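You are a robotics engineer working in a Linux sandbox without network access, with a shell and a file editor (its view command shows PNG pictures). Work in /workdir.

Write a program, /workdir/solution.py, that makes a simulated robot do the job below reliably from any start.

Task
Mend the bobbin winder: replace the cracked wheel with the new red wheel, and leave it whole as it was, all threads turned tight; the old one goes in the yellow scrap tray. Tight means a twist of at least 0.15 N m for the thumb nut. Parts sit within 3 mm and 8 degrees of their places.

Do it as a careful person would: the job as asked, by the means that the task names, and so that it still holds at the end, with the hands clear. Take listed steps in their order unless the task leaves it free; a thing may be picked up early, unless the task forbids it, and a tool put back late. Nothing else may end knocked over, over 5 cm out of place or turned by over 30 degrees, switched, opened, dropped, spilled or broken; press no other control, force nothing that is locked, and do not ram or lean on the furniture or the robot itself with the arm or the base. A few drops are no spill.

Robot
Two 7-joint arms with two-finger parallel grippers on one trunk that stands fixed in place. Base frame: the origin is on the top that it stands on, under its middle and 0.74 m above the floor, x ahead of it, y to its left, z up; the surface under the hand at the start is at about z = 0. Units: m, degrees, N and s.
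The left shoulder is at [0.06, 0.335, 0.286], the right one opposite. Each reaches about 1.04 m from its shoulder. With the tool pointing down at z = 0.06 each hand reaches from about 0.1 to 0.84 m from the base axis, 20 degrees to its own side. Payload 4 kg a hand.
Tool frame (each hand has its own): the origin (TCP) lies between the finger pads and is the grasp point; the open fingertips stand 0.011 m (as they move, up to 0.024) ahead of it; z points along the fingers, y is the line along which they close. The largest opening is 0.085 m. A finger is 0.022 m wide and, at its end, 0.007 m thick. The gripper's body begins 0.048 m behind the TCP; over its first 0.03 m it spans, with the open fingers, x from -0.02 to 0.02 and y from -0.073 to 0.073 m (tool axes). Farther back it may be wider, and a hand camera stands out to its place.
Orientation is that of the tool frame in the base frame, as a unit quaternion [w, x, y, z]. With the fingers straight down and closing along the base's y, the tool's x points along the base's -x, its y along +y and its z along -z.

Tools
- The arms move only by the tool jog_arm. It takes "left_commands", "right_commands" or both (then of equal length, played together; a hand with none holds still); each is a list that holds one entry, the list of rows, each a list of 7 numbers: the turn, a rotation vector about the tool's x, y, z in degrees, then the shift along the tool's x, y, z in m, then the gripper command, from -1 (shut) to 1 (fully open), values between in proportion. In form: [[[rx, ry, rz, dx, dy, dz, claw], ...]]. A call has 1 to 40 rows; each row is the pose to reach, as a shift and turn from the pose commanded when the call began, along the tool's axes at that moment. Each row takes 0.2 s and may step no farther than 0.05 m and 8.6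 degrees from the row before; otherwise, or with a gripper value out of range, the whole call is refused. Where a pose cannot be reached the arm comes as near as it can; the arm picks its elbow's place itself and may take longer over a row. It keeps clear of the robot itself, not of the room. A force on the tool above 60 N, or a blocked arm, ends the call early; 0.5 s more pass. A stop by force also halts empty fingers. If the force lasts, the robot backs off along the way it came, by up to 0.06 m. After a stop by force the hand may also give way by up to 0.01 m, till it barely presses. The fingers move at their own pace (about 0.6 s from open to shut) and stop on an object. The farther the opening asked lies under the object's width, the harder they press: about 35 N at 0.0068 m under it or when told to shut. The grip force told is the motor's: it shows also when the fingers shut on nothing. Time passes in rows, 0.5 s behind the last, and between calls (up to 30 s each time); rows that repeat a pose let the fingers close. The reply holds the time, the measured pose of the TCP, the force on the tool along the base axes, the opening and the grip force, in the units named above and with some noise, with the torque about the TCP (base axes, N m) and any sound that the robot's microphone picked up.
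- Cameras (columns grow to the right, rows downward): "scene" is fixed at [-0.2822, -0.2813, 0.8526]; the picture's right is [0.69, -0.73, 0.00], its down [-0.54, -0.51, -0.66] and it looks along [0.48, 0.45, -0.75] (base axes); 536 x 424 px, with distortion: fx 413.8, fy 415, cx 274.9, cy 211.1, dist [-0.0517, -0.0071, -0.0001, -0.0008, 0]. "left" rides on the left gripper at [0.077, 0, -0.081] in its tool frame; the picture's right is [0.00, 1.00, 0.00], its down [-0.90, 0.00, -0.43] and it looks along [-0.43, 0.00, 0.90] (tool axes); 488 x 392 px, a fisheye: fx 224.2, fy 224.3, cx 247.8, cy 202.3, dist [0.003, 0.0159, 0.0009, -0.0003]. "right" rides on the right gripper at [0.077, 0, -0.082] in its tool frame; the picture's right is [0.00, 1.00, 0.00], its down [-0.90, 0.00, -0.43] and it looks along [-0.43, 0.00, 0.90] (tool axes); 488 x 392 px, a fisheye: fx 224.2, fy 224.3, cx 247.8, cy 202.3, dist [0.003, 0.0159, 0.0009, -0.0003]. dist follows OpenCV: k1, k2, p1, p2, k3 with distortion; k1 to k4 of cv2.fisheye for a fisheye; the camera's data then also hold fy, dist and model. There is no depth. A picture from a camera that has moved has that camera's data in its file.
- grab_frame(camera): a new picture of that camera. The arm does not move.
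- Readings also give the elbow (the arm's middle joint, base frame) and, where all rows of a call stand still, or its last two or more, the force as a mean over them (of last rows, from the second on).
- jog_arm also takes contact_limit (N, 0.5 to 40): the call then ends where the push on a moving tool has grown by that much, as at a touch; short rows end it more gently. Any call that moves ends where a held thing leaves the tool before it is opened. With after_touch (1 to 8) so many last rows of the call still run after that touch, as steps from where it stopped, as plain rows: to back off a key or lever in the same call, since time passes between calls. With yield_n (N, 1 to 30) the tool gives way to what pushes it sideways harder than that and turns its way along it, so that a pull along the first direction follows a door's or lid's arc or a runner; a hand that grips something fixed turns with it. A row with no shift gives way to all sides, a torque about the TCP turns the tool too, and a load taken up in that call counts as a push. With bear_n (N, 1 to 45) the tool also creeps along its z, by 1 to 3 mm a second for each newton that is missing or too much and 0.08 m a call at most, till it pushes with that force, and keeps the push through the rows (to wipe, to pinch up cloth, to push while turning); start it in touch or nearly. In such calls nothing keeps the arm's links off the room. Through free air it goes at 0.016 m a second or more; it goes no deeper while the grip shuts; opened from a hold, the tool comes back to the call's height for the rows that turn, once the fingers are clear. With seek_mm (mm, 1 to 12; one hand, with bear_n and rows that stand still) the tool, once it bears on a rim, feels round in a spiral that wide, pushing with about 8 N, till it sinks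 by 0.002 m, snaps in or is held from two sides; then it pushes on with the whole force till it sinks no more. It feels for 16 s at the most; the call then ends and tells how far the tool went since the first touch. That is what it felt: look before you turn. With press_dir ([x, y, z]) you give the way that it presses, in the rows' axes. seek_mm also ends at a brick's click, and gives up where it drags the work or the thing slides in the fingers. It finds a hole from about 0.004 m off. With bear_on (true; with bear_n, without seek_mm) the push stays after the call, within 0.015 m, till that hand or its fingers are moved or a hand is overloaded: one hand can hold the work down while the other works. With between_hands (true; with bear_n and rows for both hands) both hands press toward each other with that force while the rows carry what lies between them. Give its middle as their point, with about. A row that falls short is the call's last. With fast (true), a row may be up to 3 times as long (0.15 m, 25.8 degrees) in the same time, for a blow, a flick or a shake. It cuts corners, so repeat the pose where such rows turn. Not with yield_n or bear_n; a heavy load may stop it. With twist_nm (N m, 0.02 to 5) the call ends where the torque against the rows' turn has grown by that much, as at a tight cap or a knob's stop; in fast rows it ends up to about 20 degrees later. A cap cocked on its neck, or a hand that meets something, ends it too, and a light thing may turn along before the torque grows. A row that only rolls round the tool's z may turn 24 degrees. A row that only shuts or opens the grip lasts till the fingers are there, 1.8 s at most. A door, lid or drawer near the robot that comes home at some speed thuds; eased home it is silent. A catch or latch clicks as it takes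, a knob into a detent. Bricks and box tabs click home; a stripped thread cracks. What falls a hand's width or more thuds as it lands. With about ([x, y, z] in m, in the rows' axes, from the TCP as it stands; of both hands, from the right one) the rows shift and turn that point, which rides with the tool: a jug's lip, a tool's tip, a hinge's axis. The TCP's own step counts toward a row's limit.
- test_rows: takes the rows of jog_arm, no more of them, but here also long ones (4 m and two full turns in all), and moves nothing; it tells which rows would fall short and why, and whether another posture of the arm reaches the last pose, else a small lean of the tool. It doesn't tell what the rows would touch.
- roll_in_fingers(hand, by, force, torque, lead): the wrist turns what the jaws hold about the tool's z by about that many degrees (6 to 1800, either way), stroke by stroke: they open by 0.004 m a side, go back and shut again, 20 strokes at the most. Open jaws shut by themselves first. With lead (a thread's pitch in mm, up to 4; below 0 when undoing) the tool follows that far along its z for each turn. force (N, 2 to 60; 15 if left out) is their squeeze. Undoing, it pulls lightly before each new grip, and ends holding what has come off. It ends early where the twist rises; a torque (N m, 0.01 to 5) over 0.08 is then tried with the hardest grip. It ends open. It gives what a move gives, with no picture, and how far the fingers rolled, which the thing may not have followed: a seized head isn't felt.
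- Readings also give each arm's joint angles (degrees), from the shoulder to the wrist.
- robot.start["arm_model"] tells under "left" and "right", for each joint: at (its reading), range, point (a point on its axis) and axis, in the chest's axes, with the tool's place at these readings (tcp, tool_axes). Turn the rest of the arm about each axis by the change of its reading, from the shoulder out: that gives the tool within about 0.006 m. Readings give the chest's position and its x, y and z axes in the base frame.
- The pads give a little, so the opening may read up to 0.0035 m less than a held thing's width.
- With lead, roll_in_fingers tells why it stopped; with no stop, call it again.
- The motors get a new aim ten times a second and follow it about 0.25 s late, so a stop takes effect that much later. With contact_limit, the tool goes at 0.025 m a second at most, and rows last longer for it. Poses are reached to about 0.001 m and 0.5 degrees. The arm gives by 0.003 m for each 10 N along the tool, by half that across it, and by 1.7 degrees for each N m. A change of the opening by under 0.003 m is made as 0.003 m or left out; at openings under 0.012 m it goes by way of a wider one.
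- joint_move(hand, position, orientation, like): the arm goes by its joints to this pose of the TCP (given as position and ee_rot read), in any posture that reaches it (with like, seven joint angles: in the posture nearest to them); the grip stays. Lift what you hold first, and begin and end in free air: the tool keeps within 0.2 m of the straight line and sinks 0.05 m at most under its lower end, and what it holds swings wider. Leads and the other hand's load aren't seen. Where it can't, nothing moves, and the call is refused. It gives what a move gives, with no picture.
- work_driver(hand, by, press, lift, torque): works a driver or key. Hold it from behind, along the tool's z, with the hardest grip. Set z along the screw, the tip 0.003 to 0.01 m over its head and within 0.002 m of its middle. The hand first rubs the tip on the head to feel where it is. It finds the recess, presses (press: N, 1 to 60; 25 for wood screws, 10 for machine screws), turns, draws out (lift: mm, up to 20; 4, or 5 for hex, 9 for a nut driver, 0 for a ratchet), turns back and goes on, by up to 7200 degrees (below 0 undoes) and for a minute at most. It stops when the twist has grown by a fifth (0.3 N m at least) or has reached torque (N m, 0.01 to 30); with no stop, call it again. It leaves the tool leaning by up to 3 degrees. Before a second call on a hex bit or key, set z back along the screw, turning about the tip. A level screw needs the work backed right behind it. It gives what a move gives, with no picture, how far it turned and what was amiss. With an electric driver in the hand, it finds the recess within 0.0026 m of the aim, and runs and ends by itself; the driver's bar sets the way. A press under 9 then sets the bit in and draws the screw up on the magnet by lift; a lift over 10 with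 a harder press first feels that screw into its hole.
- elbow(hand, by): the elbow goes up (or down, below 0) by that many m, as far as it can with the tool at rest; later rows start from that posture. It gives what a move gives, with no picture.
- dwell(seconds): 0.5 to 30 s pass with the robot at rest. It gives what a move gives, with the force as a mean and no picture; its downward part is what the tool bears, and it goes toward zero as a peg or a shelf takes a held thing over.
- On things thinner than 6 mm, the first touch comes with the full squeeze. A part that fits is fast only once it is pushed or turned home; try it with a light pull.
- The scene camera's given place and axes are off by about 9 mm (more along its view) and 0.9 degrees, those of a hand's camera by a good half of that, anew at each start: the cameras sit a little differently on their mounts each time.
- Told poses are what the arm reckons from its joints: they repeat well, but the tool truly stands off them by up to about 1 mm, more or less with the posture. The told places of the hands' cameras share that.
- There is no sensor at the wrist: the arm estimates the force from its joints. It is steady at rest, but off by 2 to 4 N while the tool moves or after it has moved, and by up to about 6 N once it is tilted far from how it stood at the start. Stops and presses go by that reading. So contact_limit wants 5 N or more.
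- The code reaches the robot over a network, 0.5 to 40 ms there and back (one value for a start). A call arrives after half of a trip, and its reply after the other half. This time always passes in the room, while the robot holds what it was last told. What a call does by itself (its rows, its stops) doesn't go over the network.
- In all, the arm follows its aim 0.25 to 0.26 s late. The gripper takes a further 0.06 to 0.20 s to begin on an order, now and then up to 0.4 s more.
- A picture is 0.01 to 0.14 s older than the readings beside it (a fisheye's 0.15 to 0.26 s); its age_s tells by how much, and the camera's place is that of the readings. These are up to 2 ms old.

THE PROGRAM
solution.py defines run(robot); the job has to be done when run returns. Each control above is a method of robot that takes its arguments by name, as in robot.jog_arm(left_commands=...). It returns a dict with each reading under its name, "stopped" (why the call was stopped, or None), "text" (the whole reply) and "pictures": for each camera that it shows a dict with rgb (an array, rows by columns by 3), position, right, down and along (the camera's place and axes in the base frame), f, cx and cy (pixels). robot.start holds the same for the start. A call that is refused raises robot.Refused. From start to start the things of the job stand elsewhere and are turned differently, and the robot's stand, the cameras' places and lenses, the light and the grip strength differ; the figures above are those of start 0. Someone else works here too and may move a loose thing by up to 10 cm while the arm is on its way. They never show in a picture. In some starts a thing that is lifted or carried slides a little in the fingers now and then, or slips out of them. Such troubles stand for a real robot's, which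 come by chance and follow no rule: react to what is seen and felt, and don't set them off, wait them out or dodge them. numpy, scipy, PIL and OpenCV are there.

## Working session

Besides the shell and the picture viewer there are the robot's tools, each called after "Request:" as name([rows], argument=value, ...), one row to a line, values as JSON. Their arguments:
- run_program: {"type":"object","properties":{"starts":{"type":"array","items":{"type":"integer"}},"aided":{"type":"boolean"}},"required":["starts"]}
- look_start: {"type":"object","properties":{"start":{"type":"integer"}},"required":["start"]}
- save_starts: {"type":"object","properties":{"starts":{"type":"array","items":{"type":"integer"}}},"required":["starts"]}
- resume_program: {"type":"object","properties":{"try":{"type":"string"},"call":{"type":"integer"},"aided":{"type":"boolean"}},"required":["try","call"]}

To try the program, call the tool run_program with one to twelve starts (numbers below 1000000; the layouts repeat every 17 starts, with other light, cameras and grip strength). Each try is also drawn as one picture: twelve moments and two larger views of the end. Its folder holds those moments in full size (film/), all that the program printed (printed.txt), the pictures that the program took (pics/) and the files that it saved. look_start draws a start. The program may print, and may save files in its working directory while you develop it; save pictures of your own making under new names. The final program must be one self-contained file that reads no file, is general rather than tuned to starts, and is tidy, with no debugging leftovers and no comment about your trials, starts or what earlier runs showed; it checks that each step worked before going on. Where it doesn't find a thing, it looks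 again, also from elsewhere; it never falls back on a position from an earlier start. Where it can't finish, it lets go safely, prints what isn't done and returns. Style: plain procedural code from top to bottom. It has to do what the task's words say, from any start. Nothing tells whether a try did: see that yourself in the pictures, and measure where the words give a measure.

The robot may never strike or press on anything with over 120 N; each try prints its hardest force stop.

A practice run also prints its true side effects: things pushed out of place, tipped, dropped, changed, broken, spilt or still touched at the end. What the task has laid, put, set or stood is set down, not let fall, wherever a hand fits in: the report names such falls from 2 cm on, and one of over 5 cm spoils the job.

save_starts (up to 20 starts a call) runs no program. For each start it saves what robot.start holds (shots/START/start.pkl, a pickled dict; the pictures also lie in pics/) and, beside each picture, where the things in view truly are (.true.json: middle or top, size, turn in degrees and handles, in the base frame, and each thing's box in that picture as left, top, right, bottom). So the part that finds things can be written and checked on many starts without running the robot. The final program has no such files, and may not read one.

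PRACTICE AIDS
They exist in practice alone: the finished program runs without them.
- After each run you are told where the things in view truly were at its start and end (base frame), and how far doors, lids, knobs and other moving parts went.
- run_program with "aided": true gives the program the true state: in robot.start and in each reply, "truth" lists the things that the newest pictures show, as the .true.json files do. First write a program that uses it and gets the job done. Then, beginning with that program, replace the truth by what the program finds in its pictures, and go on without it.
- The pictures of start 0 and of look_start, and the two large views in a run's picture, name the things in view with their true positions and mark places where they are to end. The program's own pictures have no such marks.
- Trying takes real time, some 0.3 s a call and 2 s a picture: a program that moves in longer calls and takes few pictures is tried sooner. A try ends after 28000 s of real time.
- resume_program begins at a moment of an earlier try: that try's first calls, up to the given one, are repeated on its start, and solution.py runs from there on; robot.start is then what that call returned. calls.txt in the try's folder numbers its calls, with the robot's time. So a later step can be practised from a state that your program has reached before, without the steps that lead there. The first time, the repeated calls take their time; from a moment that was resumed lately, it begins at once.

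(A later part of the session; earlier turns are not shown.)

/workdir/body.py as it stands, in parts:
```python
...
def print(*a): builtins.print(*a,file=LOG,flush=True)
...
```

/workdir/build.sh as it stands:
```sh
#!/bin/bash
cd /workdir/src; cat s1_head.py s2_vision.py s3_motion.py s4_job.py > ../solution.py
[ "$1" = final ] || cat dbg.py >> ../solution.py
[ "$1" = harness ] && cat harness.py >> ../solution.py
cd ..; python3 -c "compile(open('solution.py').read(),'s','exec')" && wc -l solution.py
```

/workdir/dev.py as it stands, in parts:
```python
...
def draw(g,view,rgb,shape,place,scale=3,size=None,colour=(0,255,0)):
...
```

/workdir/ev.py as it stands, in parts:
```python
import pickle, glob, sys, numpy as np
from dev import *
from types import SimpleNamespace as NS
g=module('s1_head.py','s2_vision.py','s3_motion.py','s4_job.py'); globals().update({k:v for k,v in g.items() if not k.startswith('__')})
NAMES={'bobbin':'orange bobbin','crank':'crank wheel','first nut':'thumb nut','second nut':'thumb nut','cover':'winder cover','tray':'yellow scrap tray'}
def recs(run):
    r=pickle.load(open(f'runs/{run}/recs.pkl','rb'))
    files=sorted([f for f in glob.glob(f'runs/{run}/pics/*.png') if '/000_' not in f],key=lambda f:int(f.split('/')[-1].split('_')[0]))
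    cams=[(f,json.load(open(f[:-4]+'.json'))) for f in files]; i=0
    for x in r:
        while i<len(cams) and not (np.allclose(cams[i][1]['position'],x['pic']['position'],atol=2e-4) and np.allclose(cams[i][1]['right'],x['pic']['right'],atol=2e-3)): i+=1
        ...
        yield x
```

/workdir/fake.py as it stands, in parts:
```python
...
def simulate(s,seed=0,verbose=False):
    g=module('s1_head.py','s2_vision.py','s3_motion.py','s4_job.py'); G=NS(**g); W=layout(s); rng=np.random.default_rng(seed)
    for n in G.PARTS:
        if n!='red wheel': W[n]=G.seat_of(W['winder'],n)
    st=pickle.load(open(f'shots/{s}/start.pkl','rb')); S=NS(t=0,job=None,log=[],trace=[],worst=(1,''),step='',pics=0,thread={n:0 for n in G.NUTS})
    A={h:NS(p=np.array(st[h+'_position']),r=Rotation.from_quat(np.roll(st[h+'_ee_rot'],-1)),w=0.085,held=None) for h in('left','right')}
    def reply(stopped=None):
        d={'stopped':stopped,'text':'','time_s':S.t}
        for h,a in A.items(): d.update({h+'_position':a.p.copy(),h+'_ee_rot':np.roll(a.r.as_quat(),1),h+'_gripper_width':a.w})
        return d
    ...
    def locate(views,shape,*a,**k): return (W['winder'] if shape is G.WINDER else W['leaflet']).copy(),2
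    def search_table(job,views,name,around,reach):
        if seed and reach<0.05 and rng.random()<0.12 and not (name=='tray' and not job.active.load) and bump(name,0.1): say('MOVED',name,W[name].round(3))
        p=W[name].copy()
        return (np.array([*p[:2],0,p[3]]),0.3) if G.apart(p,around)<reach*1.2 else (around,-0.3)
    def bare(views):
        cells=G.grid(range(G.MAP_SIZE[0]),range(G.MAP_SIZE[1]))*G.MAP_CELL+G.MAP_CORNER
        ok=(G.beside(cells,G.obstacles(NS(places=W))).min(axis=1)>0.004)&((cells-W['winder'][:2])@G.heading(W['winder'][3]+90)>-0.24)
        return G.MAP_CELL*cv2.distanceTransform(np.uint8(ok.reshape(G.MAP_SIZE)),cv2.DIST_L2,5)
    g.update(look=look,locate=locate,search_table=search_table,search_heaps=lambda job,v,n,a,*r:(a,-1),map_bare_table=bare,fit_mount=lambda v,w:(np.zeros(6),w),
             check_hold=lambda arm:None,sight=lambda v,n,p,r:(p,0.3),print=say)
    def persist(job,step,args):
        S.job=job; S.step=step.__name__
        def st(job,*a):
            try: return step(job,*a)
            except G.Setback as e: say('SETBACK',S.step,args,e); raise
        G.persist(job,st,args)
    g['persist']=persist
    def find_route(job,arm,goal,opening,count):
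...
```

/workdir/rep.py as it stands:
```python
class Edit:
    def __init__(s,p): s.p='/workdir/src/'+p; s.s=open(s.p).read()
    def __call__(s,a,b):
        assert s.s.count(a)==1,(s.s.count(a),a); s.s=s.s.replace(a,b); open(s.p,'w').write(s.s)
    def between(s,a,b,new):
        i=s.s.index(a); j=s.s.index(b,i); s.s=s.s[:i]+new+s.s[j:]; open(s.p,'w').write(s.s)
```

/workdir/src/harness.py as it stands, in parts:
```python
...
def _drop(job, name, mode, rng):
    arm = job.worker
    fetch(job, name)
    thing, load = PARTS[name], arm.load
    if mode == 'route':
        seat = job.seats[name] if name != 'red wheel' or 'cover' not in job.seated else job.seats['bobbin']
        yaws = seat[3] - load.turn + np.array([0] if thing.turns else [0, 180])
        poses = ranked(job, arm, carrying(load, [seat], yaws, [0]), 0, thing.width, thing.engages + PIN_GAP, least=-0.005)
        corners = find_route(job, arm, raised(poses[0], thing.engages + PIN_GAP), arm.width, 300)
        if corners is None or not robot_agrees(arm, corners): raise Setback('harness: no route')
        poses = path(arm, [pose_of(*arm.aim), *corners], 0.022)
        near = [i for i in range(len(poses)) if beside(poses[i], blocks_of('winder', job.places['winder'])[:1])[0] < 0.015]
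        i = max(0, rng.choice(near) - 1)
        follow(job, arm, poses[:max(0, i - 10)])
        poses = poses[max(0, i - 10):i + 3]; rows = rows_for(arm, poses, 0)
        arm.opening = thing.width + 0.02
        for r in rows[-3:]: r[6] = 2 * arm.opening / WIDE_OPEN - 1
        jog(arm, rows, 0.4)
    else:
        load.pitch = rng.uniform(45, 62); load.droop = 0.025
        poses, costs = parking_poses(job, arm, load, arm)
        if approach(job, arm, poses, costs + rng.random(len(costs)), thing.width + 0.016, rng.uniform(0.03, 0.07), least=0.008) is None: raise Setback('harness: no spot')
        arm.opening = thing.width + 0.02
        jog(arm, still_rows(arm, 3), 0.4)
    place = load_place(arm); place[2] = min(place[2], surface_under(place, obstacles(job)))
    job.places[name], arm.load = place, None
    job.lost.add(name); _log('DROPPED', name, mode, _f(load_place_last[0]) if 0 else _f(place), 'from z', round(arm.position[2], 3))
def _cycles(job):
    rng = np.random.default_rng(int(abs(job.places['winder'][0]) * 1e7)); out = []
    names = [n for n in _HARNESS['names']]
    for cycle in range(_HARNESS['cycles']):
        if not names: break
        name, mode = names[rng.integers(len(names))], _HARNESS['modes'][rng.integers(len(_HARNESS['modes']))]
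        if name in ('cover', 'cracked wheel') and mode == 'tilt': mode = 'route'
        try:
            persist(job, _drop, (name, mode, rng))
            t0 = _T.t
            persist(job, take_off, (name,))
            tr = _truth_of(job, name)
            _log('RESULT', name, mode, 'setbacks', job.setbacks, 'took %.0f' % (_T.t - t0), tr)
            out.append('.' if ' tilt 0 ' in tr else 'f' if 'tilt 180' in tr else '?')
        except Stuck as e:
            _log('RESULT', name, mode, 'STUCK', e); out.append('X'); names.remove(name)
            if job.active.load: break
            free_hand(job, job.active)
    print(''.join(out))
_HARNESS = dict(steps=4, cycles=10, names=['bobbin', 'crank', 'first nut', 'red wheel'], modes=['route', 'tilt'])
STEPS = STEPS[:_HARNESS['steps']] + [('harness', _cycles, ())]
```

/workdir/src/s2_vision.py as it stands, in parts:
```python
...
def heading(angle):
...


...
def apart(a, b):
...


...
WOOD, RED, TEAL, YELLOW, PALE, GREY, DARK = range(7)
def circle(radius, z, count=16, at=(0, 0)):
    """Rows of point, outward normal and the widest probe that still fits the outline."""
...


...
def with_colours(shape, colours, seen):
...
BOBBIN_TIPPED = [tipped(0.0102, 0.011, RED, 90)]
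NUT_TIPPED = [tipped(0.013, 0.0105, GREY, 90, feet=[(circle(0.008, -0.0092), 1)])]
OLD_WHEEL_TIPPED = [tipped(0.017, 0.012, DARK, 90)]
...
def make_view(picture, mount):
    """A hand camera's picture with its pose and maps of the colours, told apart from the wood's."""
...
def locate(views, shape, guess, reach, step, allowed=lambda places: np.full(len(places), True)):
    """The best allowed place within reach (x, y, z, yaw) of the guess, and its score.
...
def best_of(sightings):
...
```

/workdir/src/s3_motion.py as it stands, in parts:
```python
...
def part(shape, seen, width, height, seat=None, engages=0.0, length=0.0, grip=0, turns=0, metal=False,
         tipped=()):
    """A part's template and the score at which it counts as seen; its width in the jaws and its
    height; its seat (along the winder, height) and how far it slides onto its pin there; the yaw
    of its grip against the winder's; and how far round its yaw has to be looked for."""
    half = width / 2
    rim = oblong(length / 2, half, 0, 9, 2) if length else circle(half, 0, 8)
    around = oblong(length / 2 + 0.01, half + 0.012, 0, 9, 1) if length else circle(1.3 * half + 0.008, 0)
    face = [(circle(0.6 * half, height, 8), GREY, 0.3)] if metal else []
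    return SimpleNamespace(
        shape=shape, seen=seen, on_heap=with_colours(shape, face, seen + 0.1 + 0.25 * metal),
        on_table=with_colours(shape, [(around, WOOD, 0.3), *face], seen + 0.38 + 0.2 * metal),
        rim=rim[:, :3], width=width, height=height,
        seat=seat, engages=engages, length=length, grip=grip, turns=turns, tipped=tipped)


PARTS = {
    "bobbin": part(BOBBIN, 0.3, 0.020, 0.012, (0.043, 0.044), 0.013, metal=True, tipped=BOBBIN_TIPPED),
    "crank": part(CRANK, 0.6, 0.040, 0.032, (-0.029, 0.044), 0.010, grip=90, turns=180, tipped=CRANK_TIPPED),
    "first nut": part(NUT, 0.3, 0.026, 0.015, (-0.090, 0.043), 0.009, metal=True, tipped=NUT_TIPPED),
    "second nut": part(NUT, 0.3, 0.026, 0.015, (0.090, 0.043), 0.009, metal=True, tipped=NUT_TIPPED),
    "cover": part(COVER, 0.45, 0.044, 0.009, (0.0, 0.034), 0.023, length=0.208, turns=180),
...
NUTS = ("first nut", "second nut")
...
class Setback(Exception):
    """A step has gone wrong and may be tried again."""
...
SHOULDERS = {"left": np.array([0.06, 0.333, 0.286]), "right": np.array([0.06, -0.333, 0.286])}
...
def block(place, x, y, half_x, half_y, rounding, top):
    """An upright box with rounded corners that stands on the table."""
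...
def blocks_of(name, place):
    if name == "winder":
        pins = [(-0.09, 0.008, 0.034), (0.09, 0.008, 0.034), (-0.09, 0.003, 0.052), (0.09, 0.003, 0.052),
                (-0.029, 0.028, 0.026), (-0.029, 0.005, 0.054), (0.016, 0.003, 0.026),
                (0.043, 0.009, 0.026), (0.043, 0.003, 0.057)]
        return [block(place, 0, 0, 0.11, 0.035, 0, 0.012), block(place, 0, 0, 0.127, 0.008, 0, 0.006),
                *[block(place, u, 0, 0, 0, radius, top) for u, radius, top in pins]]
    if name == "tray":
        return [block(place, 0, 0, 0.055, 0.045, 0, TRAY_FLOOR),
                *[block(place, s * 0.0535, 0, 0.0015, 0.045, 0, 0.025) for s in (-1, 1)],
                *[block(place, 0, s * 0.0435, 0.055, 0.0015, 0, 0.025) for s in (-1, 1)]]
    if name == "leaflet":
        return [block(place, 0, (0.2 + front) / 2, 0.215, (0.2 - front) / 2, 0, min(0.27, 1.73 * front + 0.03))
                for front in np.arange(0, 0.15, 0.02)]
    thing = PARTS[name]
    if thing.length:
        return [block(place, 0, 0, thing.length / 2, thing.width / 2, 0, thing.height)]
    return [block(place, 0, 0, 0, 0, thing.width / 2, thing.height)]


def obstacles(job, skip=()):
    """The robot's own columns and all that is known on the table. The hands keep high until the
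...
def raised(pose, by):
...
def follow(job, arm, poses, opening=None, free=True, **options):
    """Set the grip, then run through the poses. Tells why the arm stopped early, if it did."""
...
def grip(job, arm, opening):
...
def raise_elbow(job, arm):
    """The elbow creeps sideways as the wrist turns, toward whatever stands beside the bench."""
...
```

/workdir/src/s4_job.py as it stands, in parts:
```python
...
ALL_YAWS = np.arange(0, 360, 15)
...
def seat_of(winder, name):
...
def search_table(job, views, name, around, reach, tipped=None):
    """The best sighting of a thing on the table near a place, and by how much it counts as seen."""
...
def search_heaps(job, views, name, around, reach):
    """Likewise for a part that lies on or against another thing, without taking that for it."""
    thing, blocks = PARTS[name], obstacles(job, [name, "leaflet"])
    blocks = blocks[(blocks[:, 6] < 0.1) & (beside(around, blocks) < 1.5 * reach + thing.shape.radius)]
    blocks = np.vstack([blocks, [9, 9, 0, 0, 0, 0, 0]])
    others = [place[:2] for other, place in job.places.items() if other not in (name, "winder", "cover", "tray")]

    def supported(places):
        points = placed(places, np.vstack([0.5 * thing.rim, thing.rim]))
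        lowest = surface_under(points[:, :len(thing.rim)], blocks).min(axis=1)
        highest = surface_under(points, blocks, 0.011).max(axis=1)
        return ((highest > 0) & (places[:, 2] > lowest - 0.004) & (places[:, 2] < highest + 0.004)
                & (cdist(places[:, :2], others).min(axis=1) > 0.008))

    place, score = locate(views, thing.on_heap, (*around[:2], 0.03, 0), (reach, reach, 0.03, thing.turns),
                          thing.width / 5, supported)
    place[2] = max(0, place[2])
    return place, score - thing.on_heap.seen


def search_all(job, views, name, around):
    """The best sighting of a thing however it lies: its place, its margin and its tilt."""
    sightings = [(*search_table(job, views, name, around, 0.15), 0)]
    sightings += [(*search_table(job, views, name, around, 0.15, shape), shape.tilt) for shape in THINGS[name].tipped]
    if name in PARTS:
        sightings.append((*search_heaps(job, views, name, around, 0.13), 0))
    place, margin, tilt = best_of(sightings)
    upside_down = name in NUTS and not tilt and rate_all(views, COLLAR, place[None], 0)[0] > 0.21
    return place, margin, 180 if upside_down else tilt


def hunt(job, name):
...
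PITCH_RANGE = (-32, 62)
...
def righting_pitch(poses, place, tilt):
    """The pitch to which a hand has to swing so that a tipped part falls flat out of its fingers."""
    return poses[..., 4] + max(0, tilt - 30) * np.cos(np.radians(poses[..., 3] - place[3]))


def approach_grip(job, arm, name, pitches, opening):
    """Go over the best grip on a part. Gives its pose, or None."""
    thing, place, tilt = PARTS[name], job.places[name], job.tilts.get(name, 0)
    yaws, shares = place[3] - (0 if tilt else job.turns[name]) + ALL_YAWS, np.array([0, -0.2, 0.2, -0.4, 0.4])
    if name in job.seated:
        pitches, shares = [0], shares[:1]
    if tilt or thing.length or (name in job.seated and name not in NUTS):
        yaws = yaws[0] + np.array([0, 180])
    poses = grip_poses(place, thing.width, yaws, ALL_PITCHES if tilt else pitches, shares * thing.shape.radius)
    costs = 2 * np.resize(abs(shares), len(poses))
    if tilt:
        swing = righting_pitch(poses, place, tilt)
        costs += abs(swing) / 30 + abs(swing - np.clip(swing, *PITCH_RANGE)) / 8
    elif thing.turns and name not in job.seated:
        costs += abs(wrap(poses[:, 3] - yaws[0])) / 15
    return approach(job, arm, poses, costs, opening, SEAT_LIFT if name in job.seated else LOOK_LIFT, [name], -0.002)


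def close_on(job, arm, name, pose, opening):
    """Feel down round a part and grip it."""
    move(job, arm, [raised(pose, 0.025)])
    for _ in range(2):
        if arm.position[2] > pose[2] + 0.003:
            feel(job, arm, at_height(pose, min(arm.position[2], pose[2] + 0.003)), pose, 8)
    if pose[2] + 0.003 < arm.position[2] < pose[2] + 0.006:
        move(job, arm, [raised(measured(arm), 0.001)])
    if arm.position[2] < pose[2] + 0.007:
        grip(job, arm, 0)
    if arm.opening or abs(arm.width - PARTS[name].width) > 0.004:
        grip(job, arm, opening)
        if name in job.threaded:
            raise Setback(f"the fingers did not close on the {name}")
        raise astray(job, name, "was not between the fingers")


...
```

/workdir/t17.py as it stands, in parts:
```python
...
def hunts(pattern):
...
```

```bash
cd /workdir && cat > t22.py <<'EOF'
from t17 import *
want={tuple(a.split(':')) for a in sys.argv[1:]}
ims=[]
for run,xs,u,t in hunts('014*'):
    if (run[9:],str(xs[-1]['call'])) not in want: continue
    V=[make_view(x['pic'],u['mount']) for x in xs]; job=NS(places=u['places']); name=u['name']
    p,s=search_heaps(job,V,name,u['around'],0.13); w=u['places']['winder']; d=p[:2]-w[:2]
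    print(run,name,round(s,2),'uvz',np.round([d@heading(w[3]),d@heading(w[3]+90),p[2]],3),{n:round(apart(q,p),3) for n,q in u['places'].items() if apart(q,p)<0.03})
    im=np.hstack([draw(g,v,x['pic']['rgb'],PARTS[name].shape,p,3,(150,150)) for v,x in zip(V,xs)]); ims.append(cv2.resize(im,(450,150)))
while len(ims)%3: ims.append(0*ims[0])
cv2.imwrite('v/a.png',np.vstack([np.hstack(ims[i:i+3]) for i in range(0,len(ims),3)]))
EOF
python3 t22.py 35:160 36:154 36:555 36:573 50:111 42:243 44:356 35:289 35:808 42:171 35:939 36:201 49:108 35:228 45:109
```

```text
014_start35 bobbin 0.22 uvz [ 0.047 -0.096  0.013] {'red wheel': 0.011}Traceback (most recent call last):
  File "/workdir/t22.py", line 9, in <module>
    im=np.hstack([draw(g,v,x['pic']['rgb'],PARTS[name].shape,p,3,(150,150)) for v,x in zip(V,xs)]); ims.append(cv2.resize(im,(450,150)))
    return _nx.concatenate(arrs, 1, dtype=dtype, casting=casting)
           ~~~~~~~~~~~~~~~^^^^^^^^^^^^^^^^^^^^^^^^^^^^^^^^^^^^^^^
ValueError: all the input array dimensions except for the concatenation axis must match exactly, but along dimension 0, the array at index 0 has size 88 and the array at index 1 has size 150
```

View /workdir/v/a.png

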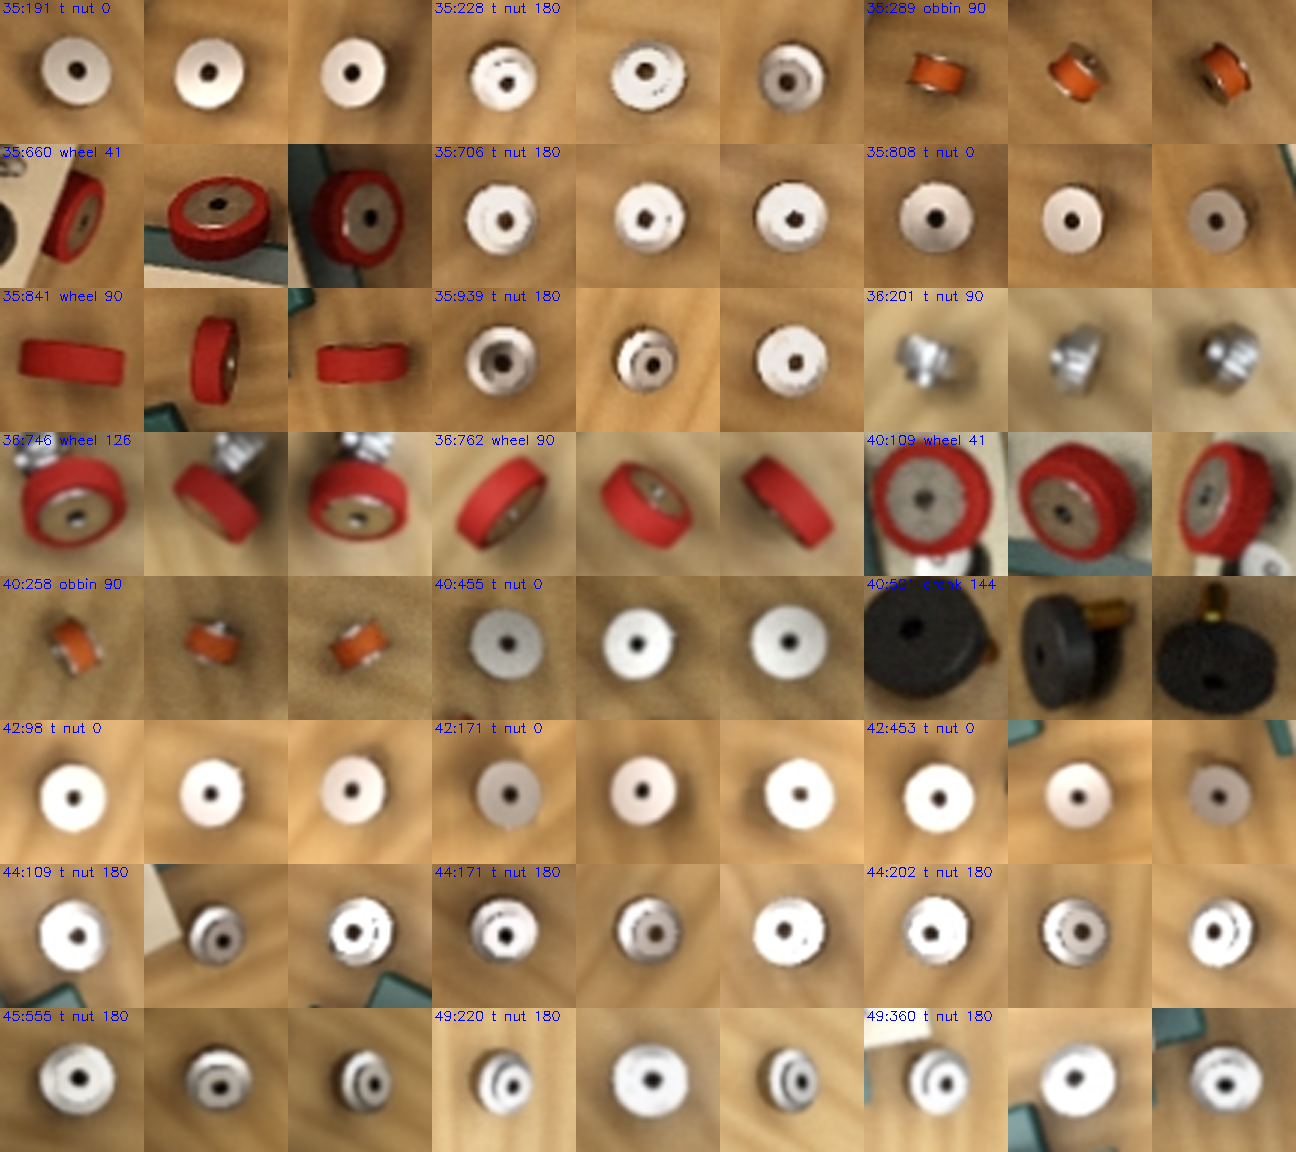

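```bash
cd /workdir && sed -i 's/draw(g,v,x\[.pic.\]\[.rgb.\],PARTS\[name\].shape,p,3,(150,150))/cv2.resize(draw(g,v,x["pic"]["rgb"],PARTS[name].shape,p,3,(150,150)),(150,150))/' t22.py && sed -i 's/.min(axis=1) > 0.008))/.min(axis=1) > (0 if thing.length else 0.016)))/' src/s4_job.py && python3 t22.py 35:160 36:154 36:555 36:573 50:111 42:243 44:356 35:289 35:808 42:171 35:939 36:201 49:108 35:228 45:109
```

```text
014_start35 bobbin 0.09 uvz [0.121 0.003 0.   ] {}
014_start35 first nut 0.17 uvz [-0.124  0.006  0.   ] {}
014_start35 bobbin 0.18 uvz [-0.124 -0.003  0.001] {}
014_start35 first nut 0.17 uvz [-0.003  0.088  0.015] {'red wheel': 0.016}
014_start35 first nut 0.2 uvz [-0.124 -0.002  0.   ] {}
014_start36 bobbin 0.17 uvz [-0.239 -0.06   0.016] {'red wheel': 0.016}
014_start36 first nut 0.11 uvz [-0.121 -0.001  0.   ] {}
014_start36 bobbin 0.12 uvz [-0.124 -0.004  0.004] {}
014_start36 bobbin 0.12 uvz [-0.176 -0.099  0.016] {'red wheel': 0.016}
014_start42 first nut 0.16 uvz [ 0.039 -0.094  0.012] {'red wheel': 0.016}
014_start42 bobbin 0.15 uvz [ 0.056 -0.078  0.016] {'red wheel': 0.016}
014_start44 bobbin 0.22 uvz [0.055 0.06  0.016] {'red wheel': 0.016}
014_start45 bobbin 0.14 uvz [-0.123 -0.003  0.   ] {}
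014_start49 bobbin 0.28 uvz [ 0.043 -0.02   0.043] {'bobbin': 0.02}
014_start50 bobbin 0.11 uvz [-0.166 -0.08   0.009] {'red wheel': 0.016}
```

View /workdir/v/a.png

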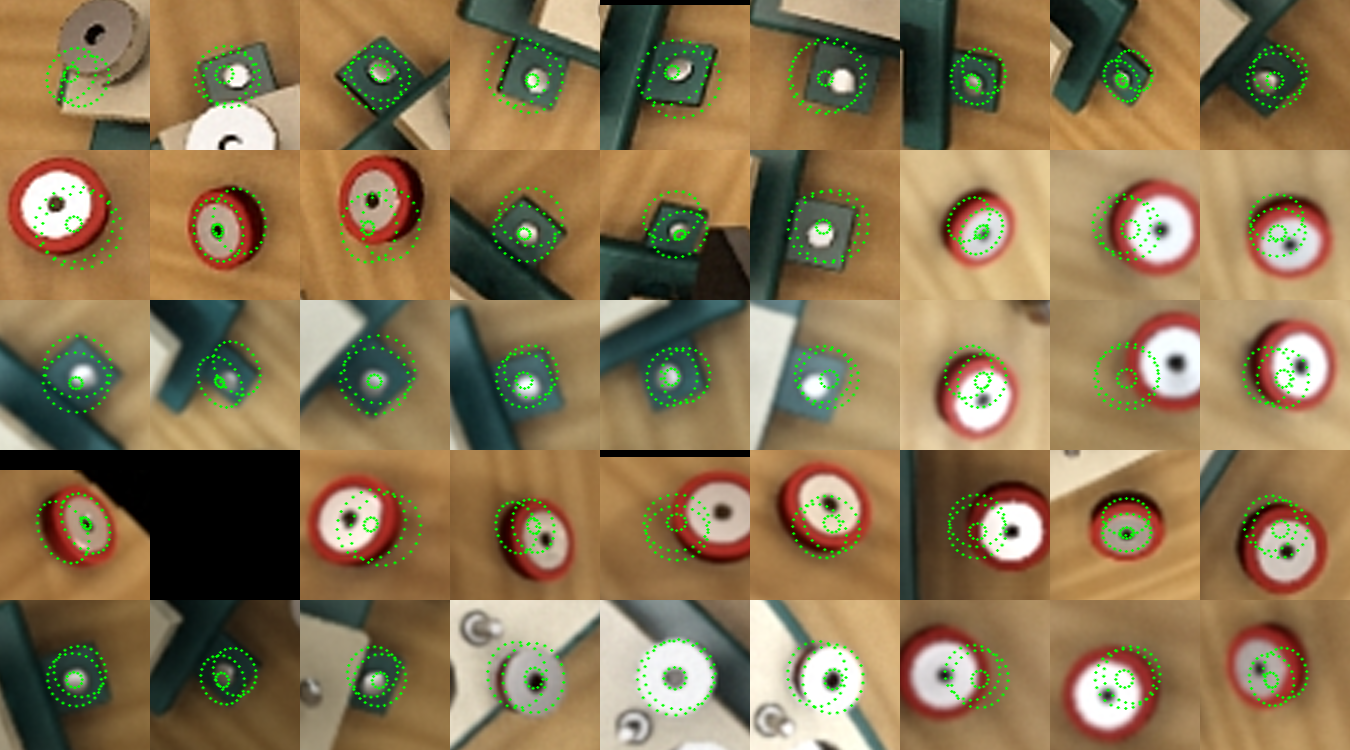

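```bash
cd /workdir && python3 - <<'EOF'
from rep import Edit
e=Edit('s4_job.py')
e('''    thing, blocks = PARTS[name], obstacles(job, [name, "leaflet"])
''','''    thing = PARTS[name]
    discs = [] if thing.length else [other for other in job.places if other in PARTS and other not in (name, "cover")]
    blocks = obstacles(job, [name, "leaflet", *(set(discs) - job.seated)])
''')
e('''    others = [place[:2] for other, place in job.places.items() if other not in (name, "winder", "cover", "tray")]
''','''    others = np.reshape([job.places[other][:2] for other in discs], (-1, 2))
''')
e('.min(axis=1) > (0 if thing.length else 0.016)))','.min(axis=1, initial=1) > 0.016))')
e('''    if name in PARTS:
        sightings.append((*search_heaps(job, views, name, around, 0.13), 0))
    place, margin, tilt = best_of(sightings)
''','''    place, margin, tilt = best_of(sightings)
    if name in PARTS:
        heap = search_heaps(job, views, name, *((place, 0.015) if margin > 0.08 else (around, 0.13)))
        place, margin, tilt = best_of([*sightings, (*heap, 0)])
''')
e('''    if arm.opening or abs(arm.width - PARTS[name].width) > 0.004:
        grip(job, arm, opening)''','''    if arm.opening or not -0.004 < arm.width - PARTS[name].width < (0.009 if job.tilts.get(name) else 0.004):
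        grip(job, arm, opening)''')
e('''    """The pitch to which a hand has to swing so that a tipped part falls flat out of its fingers."""
    return poses[..., 4] + max(0, tilt - 30) * np.cos(np.radians(poses[..., 3] - place[3]))''','''    """The pitch to which a hand has to swing so that a tipped part falls flat out of its fingers."""
    return poses[..., 4] + (tilt - 30) * (1 if tilt == 180 else np.cos(np.radians(poses[..., 3] - place[3])))''')
e('''    if tilt or thing.length or (name''','''    if 0 < tilt < 180 or thing.length or (name''')
e=Edit('s3_motion.py')
e('''    face = [(circle(0.6 * half, height, 8), GREY, 0.3)] if metal else []
''','''    face = lambda colour: [(circle(0.6 * half, height, 8), colour, 0.3)] if metal else []
''')
e('with_colours(shape, face, seen + 0.1 + 0.25 * metal)','with_colours(shape, face(PALE), seen + 0.1 + 0.25 * metal)')
e('*face], seen + 0.38','*face(GREY)], seen + 0.38')
e('block(place, 0, 0, 0.127, 0.008, 0, 0.006)','block(place, 0, 0, 0.129, 0.009, 0, 0.006)')
e=Edit('s2_vision.py')
e('feet=[(circle(0.008, -0.0092), 1)])]','feet=[(circle(0.008, -0.0092), 1)], seen=0.82)]')
s=open('t21.py').read()
i=s.index("    V=[make_view"); s=s[:i]+'''    V=[make_view(x['pic'],u['mount']) for x in xs]; w=u['places']['winder']
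    job=NS(places=u['places'],seated={n for n in PARTS if n in u['places'] and n!=name and apart(u['places'][n],seat_of(w,n))<0.002})
    t0=time.time(); p,m,tilt=search_all(job,V,name,u['around']); h=search_heaps(job,V,name,u['around'],0.13)
    print(run[9:],xs[-1]['call'],name[-5:],'T',t and (t['tilt'],t['foot_top_z'][0],'far'*(apart(t['centre'],u['around'])>0.13)),'got',tilt,'m %.2f z %.3f e%s'%(m,p[2],t and '%.0f'%(1000*apart(p,t['centre']))),'| heap %.2f e%s'%(h[1],t and '%.0f'%(1000*apart(h[0],t['centre']))),'%.0fs'%(time.time()-t0),flush=True)
'''
open('t21.py','w').write(s)
EOF
(python3 t21.py '014*' 0 't nut,obbin,crank,wheel' > v/a.txt &  python3 t21.py '014*' 1 't nut,obbin,crank,wheel'  > v/b.txt; wait); cat v/a.txt v/b.txt | sort -k3,3 -k5,6 | cut -c1-130 | grep -v "T (\(0\|180\), 0.0, '') got \(0\|180\) m 0.[3-7].* e[0-3] | heap -"
```

```text
35 459 crank T (0, -0.74, 'far') got 0 m -0.09 z 0.008 e383 | heap -0.09 e383 3s
35 475 crank T (0, -0.74, 'far') got 95 m -0.15 z 0.000 e505 | heap -0.26 e390 5s
35 495 crank T (0, -0.74, 'far') got 144 m -0.19 z 0.000 e540 | heap -0.23 e393 5s
35 590 crank T (0, -0.74, 'far') got 144 m 0.06 z 0.000 e574 | heap -0.70 e700 1s
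35 607 crank T (0, -0.74, 'far') got 95 m 0.06 z 0.000 e655 | heap -0.70 e574 1s
36 603 crank T (0, 0.0, 'far') got 95 m 0.05 z 0.000 e14 | heap -0.31 e185 5s
36 700 crank T (0, 0.0, '') got 0 m 0.14 z 0.000 e1 | heap -0.16 e147 2s
44 233 crank T (0, 0.0, '') got 0 m 0.35 z 0.000 e3 | heap 0.03 e182 2s
40 501 crank T (144, -0.022, '') got 144 m 0.26 z 0.000 e6 | heap -0.13 e33 3s
40 517 crank T (144, -0.022, '') got 144 m 0.32 z 0.000 e6 | heap -0.14 e47 2s
42 305 crank T None got 0 m 0.39 z 0.000 eNone | heap 0.02 eNone 3s
35 160 obbin T (0, 0.0, '') got 0 m 0.42 z 0.000 e2 | heap 0.03 e56 1s
36 154 obbin T (0, 0.0, '') got 0 m 0.42 z 0.000 e1 | heap 0.02 e79 1s
36 555 obbin T (0, 0.0, '') got 0 m 0.42 z 0.000 e1 | heap 0.03 e73 1s
36 573 obbin T (0, 0.0, '') got 0 m 0.35 z 0.000 e1 | heap 0.01 e46 1s
42 213 obbin T (0, 0.0, '') got 0 m 0.39 z 0.002 e0 | heap 0.39 e1 2s
45 109 obbin T (0, 0.0, '') got 0 m 0.43 z 0.000 e2 | heap 0.05 e93 1s
49 129 obbin T (0, 0.0, '') got 0 m 0.45 z 0.000 e1 | heap 0.09 e125 1s
49 159 obbin T (0, 0.0, '') got 0 m 0.37 z 0.000 e1 | heap 0.00 e62 2s
49 547 obbin T (0, 0.0, 'far') got 0 m 0.30 z 0.000 e2 | heap 0.07 e218 1s
50 111 obbin T (0, 0.0, '') got 0 m 0.38 z 0.000 e1 | heap 0.03 e188 1s
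49 108 obbin T (0, 0.043, '') got 0 m 0.28 z 0.043 e1 | heap 0.28 e1 2s
42 243 obbin T (180, 0.0, '') got 0 m 0.43 z 0.000 e1 | heap 0.05 e63 1s
42 389 obbin T (180, 0.0, '') got 0 m 0.42 z 0.000 e1 | heap 0.04 e92 2s
44 356 obbin T (180, 0.0, '') got 0 m 0.48 z 0.000 e2 | heap 0.06 e24 2s
35 289 obbin T (90, -0.003, '') got 90 m 0.25 z 0.000 e2 | heap 0.04 e142 1s
35 305 obbin T (90, -0.003, 'far') got 90 m 0.15 z 0.000 e2 | heap 0.08 e155 1s
35 353 obbin T (90, -0.003, 'far') got 90 m 0.09 z 0.000 e0 | heap 0.13 e157 1s
40 258 obbin T (90, -0.004, '') got 90 m 0.17 z 0.000 e2 | heap -0.14 e169 1s
40 278 obbin T (90, -0.004, '') got 90 m 0.20 z 0.000 e4 | heap 0.02 e183 1s
35 321 obbin T None got 0 m 0.10 z 0.004 eNone | heap 0.10 eNone 2s
35 337 obbin T None got 90 m 0.13 z 0.000 eNone | heap 0.11 eNone 1s
35 808 t nut T (0, 0.0, '') got 0 m 0.46 z 0.000 e0 | heap 0.10 e87 1s
42 453 t nut T (0, 0.0, '') got 0 m 0.41 z 0.000 e1 | heap 0.05 e4 1s
42 98 t nut T (0, 0.0, '') got 0 m 0.41 z 0.000 e1 | heap 0.06 e85 1s
35 228 t nut T (180, 0.0, '') got 180 m 0.39 z 0.000 e2 | heap 0.12 e53 1s
35 706 t nut T (180, 0.0, '') got 180 m 0.11 z 0.000 e62 | heap 0.11 e62 1s
35 939 t nut T (180, 0.0, '') got 180 m 0.41 z 0.000 e1 | heap 0.11 e99 1s
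44 109 t nut T (180, 0.0, '') got 180 m 0.32 z 0.000 e1 | heap 0.32 e1 1s
45 555 t nut T (180, 0.0, '') got 180 m 0.39 z 0.000 e1 | heap 0.01 e252 1s
49 220 t nut T (180, 0.0, '') got 180 m 0.33 z 0.000 e1 | heap 0.06 e92 1s
49 360 t nut T (180, 0.0, '') got 180 m 0.31 z 0.000 e1 | heap 0.29 e1 1s
49 376 t nut T (180, 0.0, '') got 180 m 0.24 z 0.000 e0 | heap 0.24 e0 1s
36 201 t nut T (90, -0.003, '') got 90 m 0.13 z 0.000 e2 | heap -0.04 e120 1s
36 217 t nut T (90, -0.003, '') got 90 m 0.08 z 0.000 e1 | heap -0.01 e135 1s
35 727 t nut T None got 180 m 0.35 z 0.000 eNone | heap 0.03 eNone 1s
35 743 t nut T None got 180 m 0.41 z 0.000 eNone | heap 0.09 eNone 1s
35 258 wheel T (0, 0.0, '') got 0 m 0.64 z 0.000 e1 | heap 0.64 e1 1s
36 374 wheel T (0, 0.0, '') got 0 m 0.53 z 0.000 e1 | heap 0.53 e1 0s
35 109 wheel T (0, 0.043, '') got 0 m 0.64 z 0.043 e1 | heap 0.64 e1 1s
36 426 wheel T (0, 0.043, '') got 0 m 0.58 z 0.044 e0 | heap 0.58 e0 1s
36 746 wheel T (126, -0.006, '') got 0 m 0.28 z 0.000 e1 | heap -0.28 e120 0s
36 530 wheel T (180, 0.0, '') got 0 m 0.57 z 0.001 e1 | heap 0.57 e1 1s
44 295 wheel T (180, 0.0, 'far') got 0 m 0.64 z 0.000 e1 | heap -0.33 e180 1s
49 190 wheel T (180, 0.0, '') got 0 m 0.58 z 0.000 e1 | heap 0.11 e12 1s
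35 660 wheel T (41, -0.002, '') got 0 m 0.41 z 0.004 e1 | heap 0.41 e1 1s
40 109 wheel T (41, 0.038, '') got 0 m 0.40 z 0.045 e2 | heap 0.40 e2 1s
35 841 wheel T (90, -0.006, '') got 90 m 0.33 z 0.000 e1 | heap -0.16 e12 0s
36 762 wheel T (90, -0.006, '') got 90 m 0.27 z 0.000 e0 | heap -0.29 e128 1s
42 274 wheel T None got 0 m 0.58 z 0.000 eNone | heap 0.58 eNone 1s
42 359 wheel T None got 0 m 0.60 z 0.000 eNone | heap -0.31 eNone 1s
44 140 wheel T None got 0 m 0.65 z 0.000 eNone | heap -0.31 eNone 1s
```

```bash
cd /workdir && python3 - <<'EOF'
from rep import Edit
e=Edit('s2_vision.py')
e(', seen=0.82)]',')]')
e(', feet=(), seen=0.8):',', feet=()):')
e('"seen": seen, "points"','"seen": 0.8, "points"')
e=Edit('s4_job.py')
e('name in NUTS and not tilt and rate_all','name in NUTS and not tilt and margin > 0.15 and rate_all')
EOF
cat > t23.py <<'EOF'
from t17 import *
want={tuple(a.split(':')) for a in sys.argv[2:]}
ims=[]
for run,xs,u,t in hunts(sys.argv[1]):
    if (run[9:],str(xs[-1]['call'])) not in want: continue
    V=[make_view(x['pic'],u['mount']) for x in xs]; name=u['name']; w=u['places']['winder']
    job=NS(places=u['places'],seated={n for n in PARTS if n in u['places'] and n!=name and apart(u['places'][n],seat_of(w,n))<0.002})
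    p,m,tilt=search_all(job,V,name,u['around']); sh=[s for s in PARTS[name].tipped if s.tilt==tilt]; sh=sh[0] if sh else PARTS[name].shape
    q,s2=locate(V,sh,p+[0,0,0,180],(0.008,0.008,0,30),0.003)
    print(run,xs[-1]['call'],name,tilt,round(m,2),p.round(3),'other way %.2f'%(s2-0.8),t and (t['yaw'],t['tilt']))
    im=np.hstack([cv2.resize(draw(g,v,x['pic']['rgb'],sh,p,4,(220,220)),(220,220)) for v,x in zip(V,xs)]); ims.append(im)
while len(ims)%2: ims.append(0*ims[0])
cv2.imwrite('v/a.png',np.vstack([np.hstack(ims[i:i+2]) for i in range(0,len(ims),2)]))
EOF
python3 t23.py '014*' 36:201 36:217 36:233 36:249 36:267 36:283 40:501 40:517
```

```text
014_start36 201 first nut 90 0.15 [ 2.30000e-02 -2.34000e-01  0.00000e+00  1.56486e+02] other way 0.11 (70.0, 90)
014_start36 217 first nut 90 0.1 [ 2.40000e-02 -2.34000e-01  0.00000e+00  1.55472e+02] other way 0.06 (70.0, 90)
014_start36 233 first nut 90 0.1 [ 2.30000e-02 -2.35000e-01  0.00000e+00  1.61081e+02] other way 0.03 (70.0, 90)
014_start36 249 first nut 90 0.07 [ 2.40000e-02 -2.34000e-01  0.00000e+00  1.65378e+02] other way 0.03 (70.0, 90)
014_start36 267 first nut 90 0.09 [ 2.40000e-02 -2.33000e-01  0.00000e+00 -2.00054e+02] other way 0.04 (70.0, 90)
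014_start36 283 first nut 90 0.09 [ 2.20000e-02 -2.35000e-01  0.00000e+00  1.60365e+02] other way 0.05 (70.0, 90)
014_start40 501 crank 144 0.26 [   0.281   -0.182    0.    -124.841] other way 0.16 (158.0, 144)
014_start40 517 crank 144 0.32 [   0.284   -0.184    0.    -124.558] other way 0.16 (157.0, 144)
```

View /workdir/v/a.png

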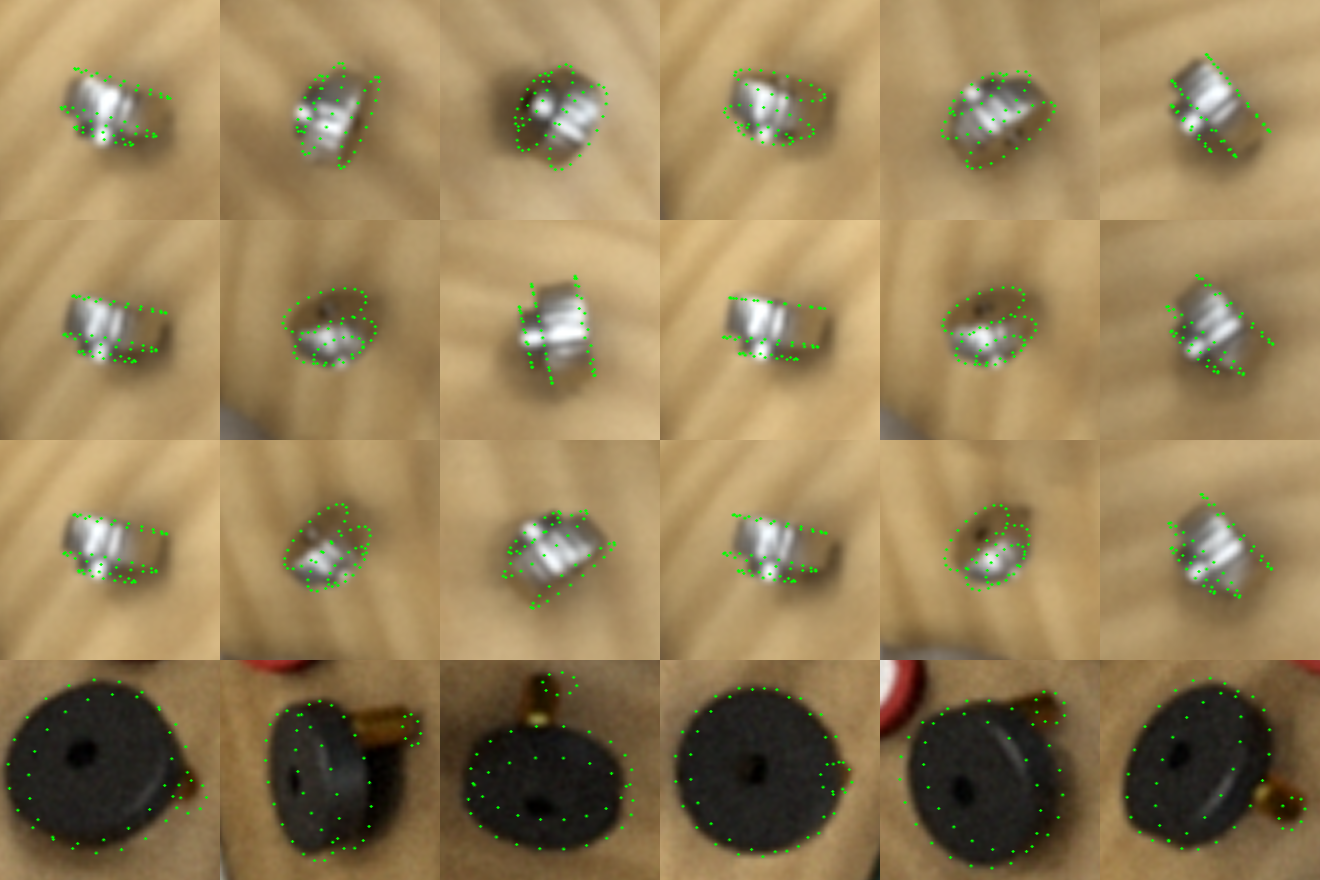

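```bash
cd /workdir && python3 - <<'EOF'
from rep import Edit
e=Edit('s4_job.py')
e('''        swing = righting_pitch(poses, place, tilt)
        costs += abs(swing) / 30 + abs(swing - np.clip(swing, *PITCH_RANGE)) / 8
''','''        wanted = righting_pitch(poses, place, tilt)
        swing = np.clip(wanted, *PITCH_RANGE)
        costs += (swing / 30) ** 2 + abs(wanted - swing) / 6
''')
s=open('fake.py').read()
s=s.replace("h+'_gripper_width':a.w})","h+'_gripper_width':a.w,h+'_elbow':G.SHOULDERS[h]+[0,0,0.4]})")
s=s.replace("def search_table(job,views,name,around,reach):\n","def search_table(job,views,name,around,reach,tipped=None):\n        if tipped: return around,-1\n")
s=s.replace("g.update(look=look,","g.update(rate_all=lambda *a:[0],look=look,")
open('fake.py','w').write(s)
s=open('src/harness.py').read()
s=s.replace("np.array([0] if thing.turns else [0, 180])","np.array([0] if thing.turns else ALL_YAWS if name in NUTS else [0, 180])")
s=s.replace("        corners = find_route(job, arm, raised(poses[0]","        if not len(poses): raise Setback('harness: no pose')\n        corners = find_route(job, arm, raised(poses[0]")
s=s.replace("        follow(job, arm, poses[:max(0, i - 10)])\n","        follow(job, arm, poses[:max(0, i - 10)]); raise_elbow(job, arm)\n")
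s=s.replace("_HARNESS = dict(steps=4, cycles=10, names=['bobbin', 'crank', 'first nut', 'red wheel'], modes=['route', 'tilt'])","_HARNESS = dict(steps=4, cycles=9, names=['bobbin', 'crank', 'first nut', 'first nut', 'red wheel'], modes=['route', 'route', 'tilt'])")
s=s.replace("out.append('X'); names.remove(name)","out.append('X'); names = [n for n in names if n != name]")
open('src/harness.py','w').write(s)
EOF
./fa.sh 1; ./build.sh harness
```

```text
0 1 OK t 620 cpu 3/6 pics 19 gap (0.0022, 'scrap', [0.147, -0.136, 0.029, 45.0, -7.0]) downs ['rbob', 'rcra', 'rfir', 'rsec', 'rcov', 'rcra']
1 1 OK t 651 cpu 3/7 pics 20 gap (0.0025, 'scrap', [0.421, -0.499, 0.029, 15.0, 0.0]) downs ['lbob', 'lcra', 'lfir', 'lsec', 'lcov', 'lcra', 'rcra']
2 1 OK t 649 cpu 2/6 pics 22 gap (0.0018, 'scrap', [0.364, -0.373, 0.029, -60.0, 14.0]) downs ['lbob', 'lcra', 'lfir', 'lsec', 'lcov', 'lcra']
3 1 OK t 619 cpu 3/6 pics 19 gap (0.0022, 'scrap', [0.147, -0.136, 0.029, 45.0, -7.0]) downs ['rbob', 'rcra', 'rfir', 'rsec', 'rcov', 'rcra']
4 1 OK t 624 cpu 2/5 pics 19 gap (0.0039, 'scrap', [0.196, -0.365, 0.03, -45.0, -0.0]) downs ['lbob', 'lcra', 'lfir', 'lsec', 'lcov', 'lcra']
5 1 OK t 694 cpu 3/8 pics 32 gap (0.0022, 'scrap', [0.386, -0.333, 0.029, -60.0, 7.0]) downs ['lbob', 'lcra', 'lfir', 'lsec', 'lcov', 'lcra', 'lbob']
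6 1 OK t 665 cpu 3/7 pics 20 gap (0.0025, 'scrap', [0.421, -0.499, 0.029, 15.0, 0.0]) downs ['lbob', 'lcra', 'lfir', 'lsec', 'lcov', 'lcra', 'rcra']
7 1 OK t 667 cpu 3/8 pics 23 gap (0.0039, 'scrap', [0.421, -0.499, 0.03, 15.0, -0.0]) downs ['lbob', 'lcra', 'lfir', 'lsec', 'lcov', 'lcra', 'rcra']
8 1 OK t 662 cpu 3/8 pics 23 gap (0.0025, 'scrap', [0.421, -0.499, 0.029, 15.0, 0.0]) downs ['lbob', 'lcra', 'lfir', 'lsec', 'lcov', 'lcra', 'rcra']
9 1 OK t 649 cpu 3/7 pics 20 gap (0.0025, 'scrap', [0.421, -0.499, 0.029, 15.0, 0.0]) downs ['lbob', 'lcra', 'lfir', 'lsec', 'lcov', 'lcra', 'rcra']
10 1 OK t 632 cpu 3/6 pics 22 gap (0.0039, 'scrap', [0.233, -0.113, 0.03, 105.0, 0.0]) downs ['rbob', 'rcra', 'rfir', 'rsec', 'rcov', 'rcra']
11 1 OK t 775 cpu 4/10 pics 30 gap (0.0012, 'put_back', [0.342, -0.303, 0.048, 4.591, 0.0]) downs ['lbob', 'lcra', 'lfir', 'lsec', 'lcov', 'lcra', 'rcra', 'lred', 'lsec']
     no route 150 left [  0.02   -0.192   0.06  240.     -0.   ] [  0.23   -0.252   0.095 -45.      0.   ]
12 1 OK t 710 cpu 3/8 pics 26 gap (0.0025, 'scrap', [0.421, -0.499, 0.029, 15.0, 0.0]) downs ['lbob', 'lcra', 'lfir', 'lsec', 'lcov', 'lcra', 'rcra', 'lbob']
13 1 OK t 700 cpu 3/9 pics 27 gap (0.0025, 'scrap', [0.426, -0.598, 0.029, -0.0, 0.0]) downs ['lbob', 'lcra', 'lfir', 'lsec', 'lcov', 'lcra', 'rcra']
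14 1 OK t 620 cpu 3/6 pics 19 gap (0.0022, 'scrap', [0.147, -0.136, 0.029, 45.0, -7.0]) downs ['rbob', 'rcra', 'rfir', 'rsec', 'rcov', 'rcra']
15 1 OK t 630 cpu 2/6 pics 22 gap (0.0018, 'scrap', [0.286, -0.41, 0.029, 255.0, 14.0]) downs ['lbob', 'lcra', 'lfir', 'lsec', 'lcov', 'lcra']
16 1 OK t 678 cpu 2/6 pics 22 gap (0.0018, 'scrap', [0.309, -0.403, 0.029, -75.0, 14.0]) downs ['lbob', 'lcra', 'lfir', 'lsec', 'lcov', 'lcra']
     no route 150 left [ 0.125  0.078  0.062 19.809  0.   ] [  0.294  -0.316   0.092 285.      0.   ]
1575 solution.py
```

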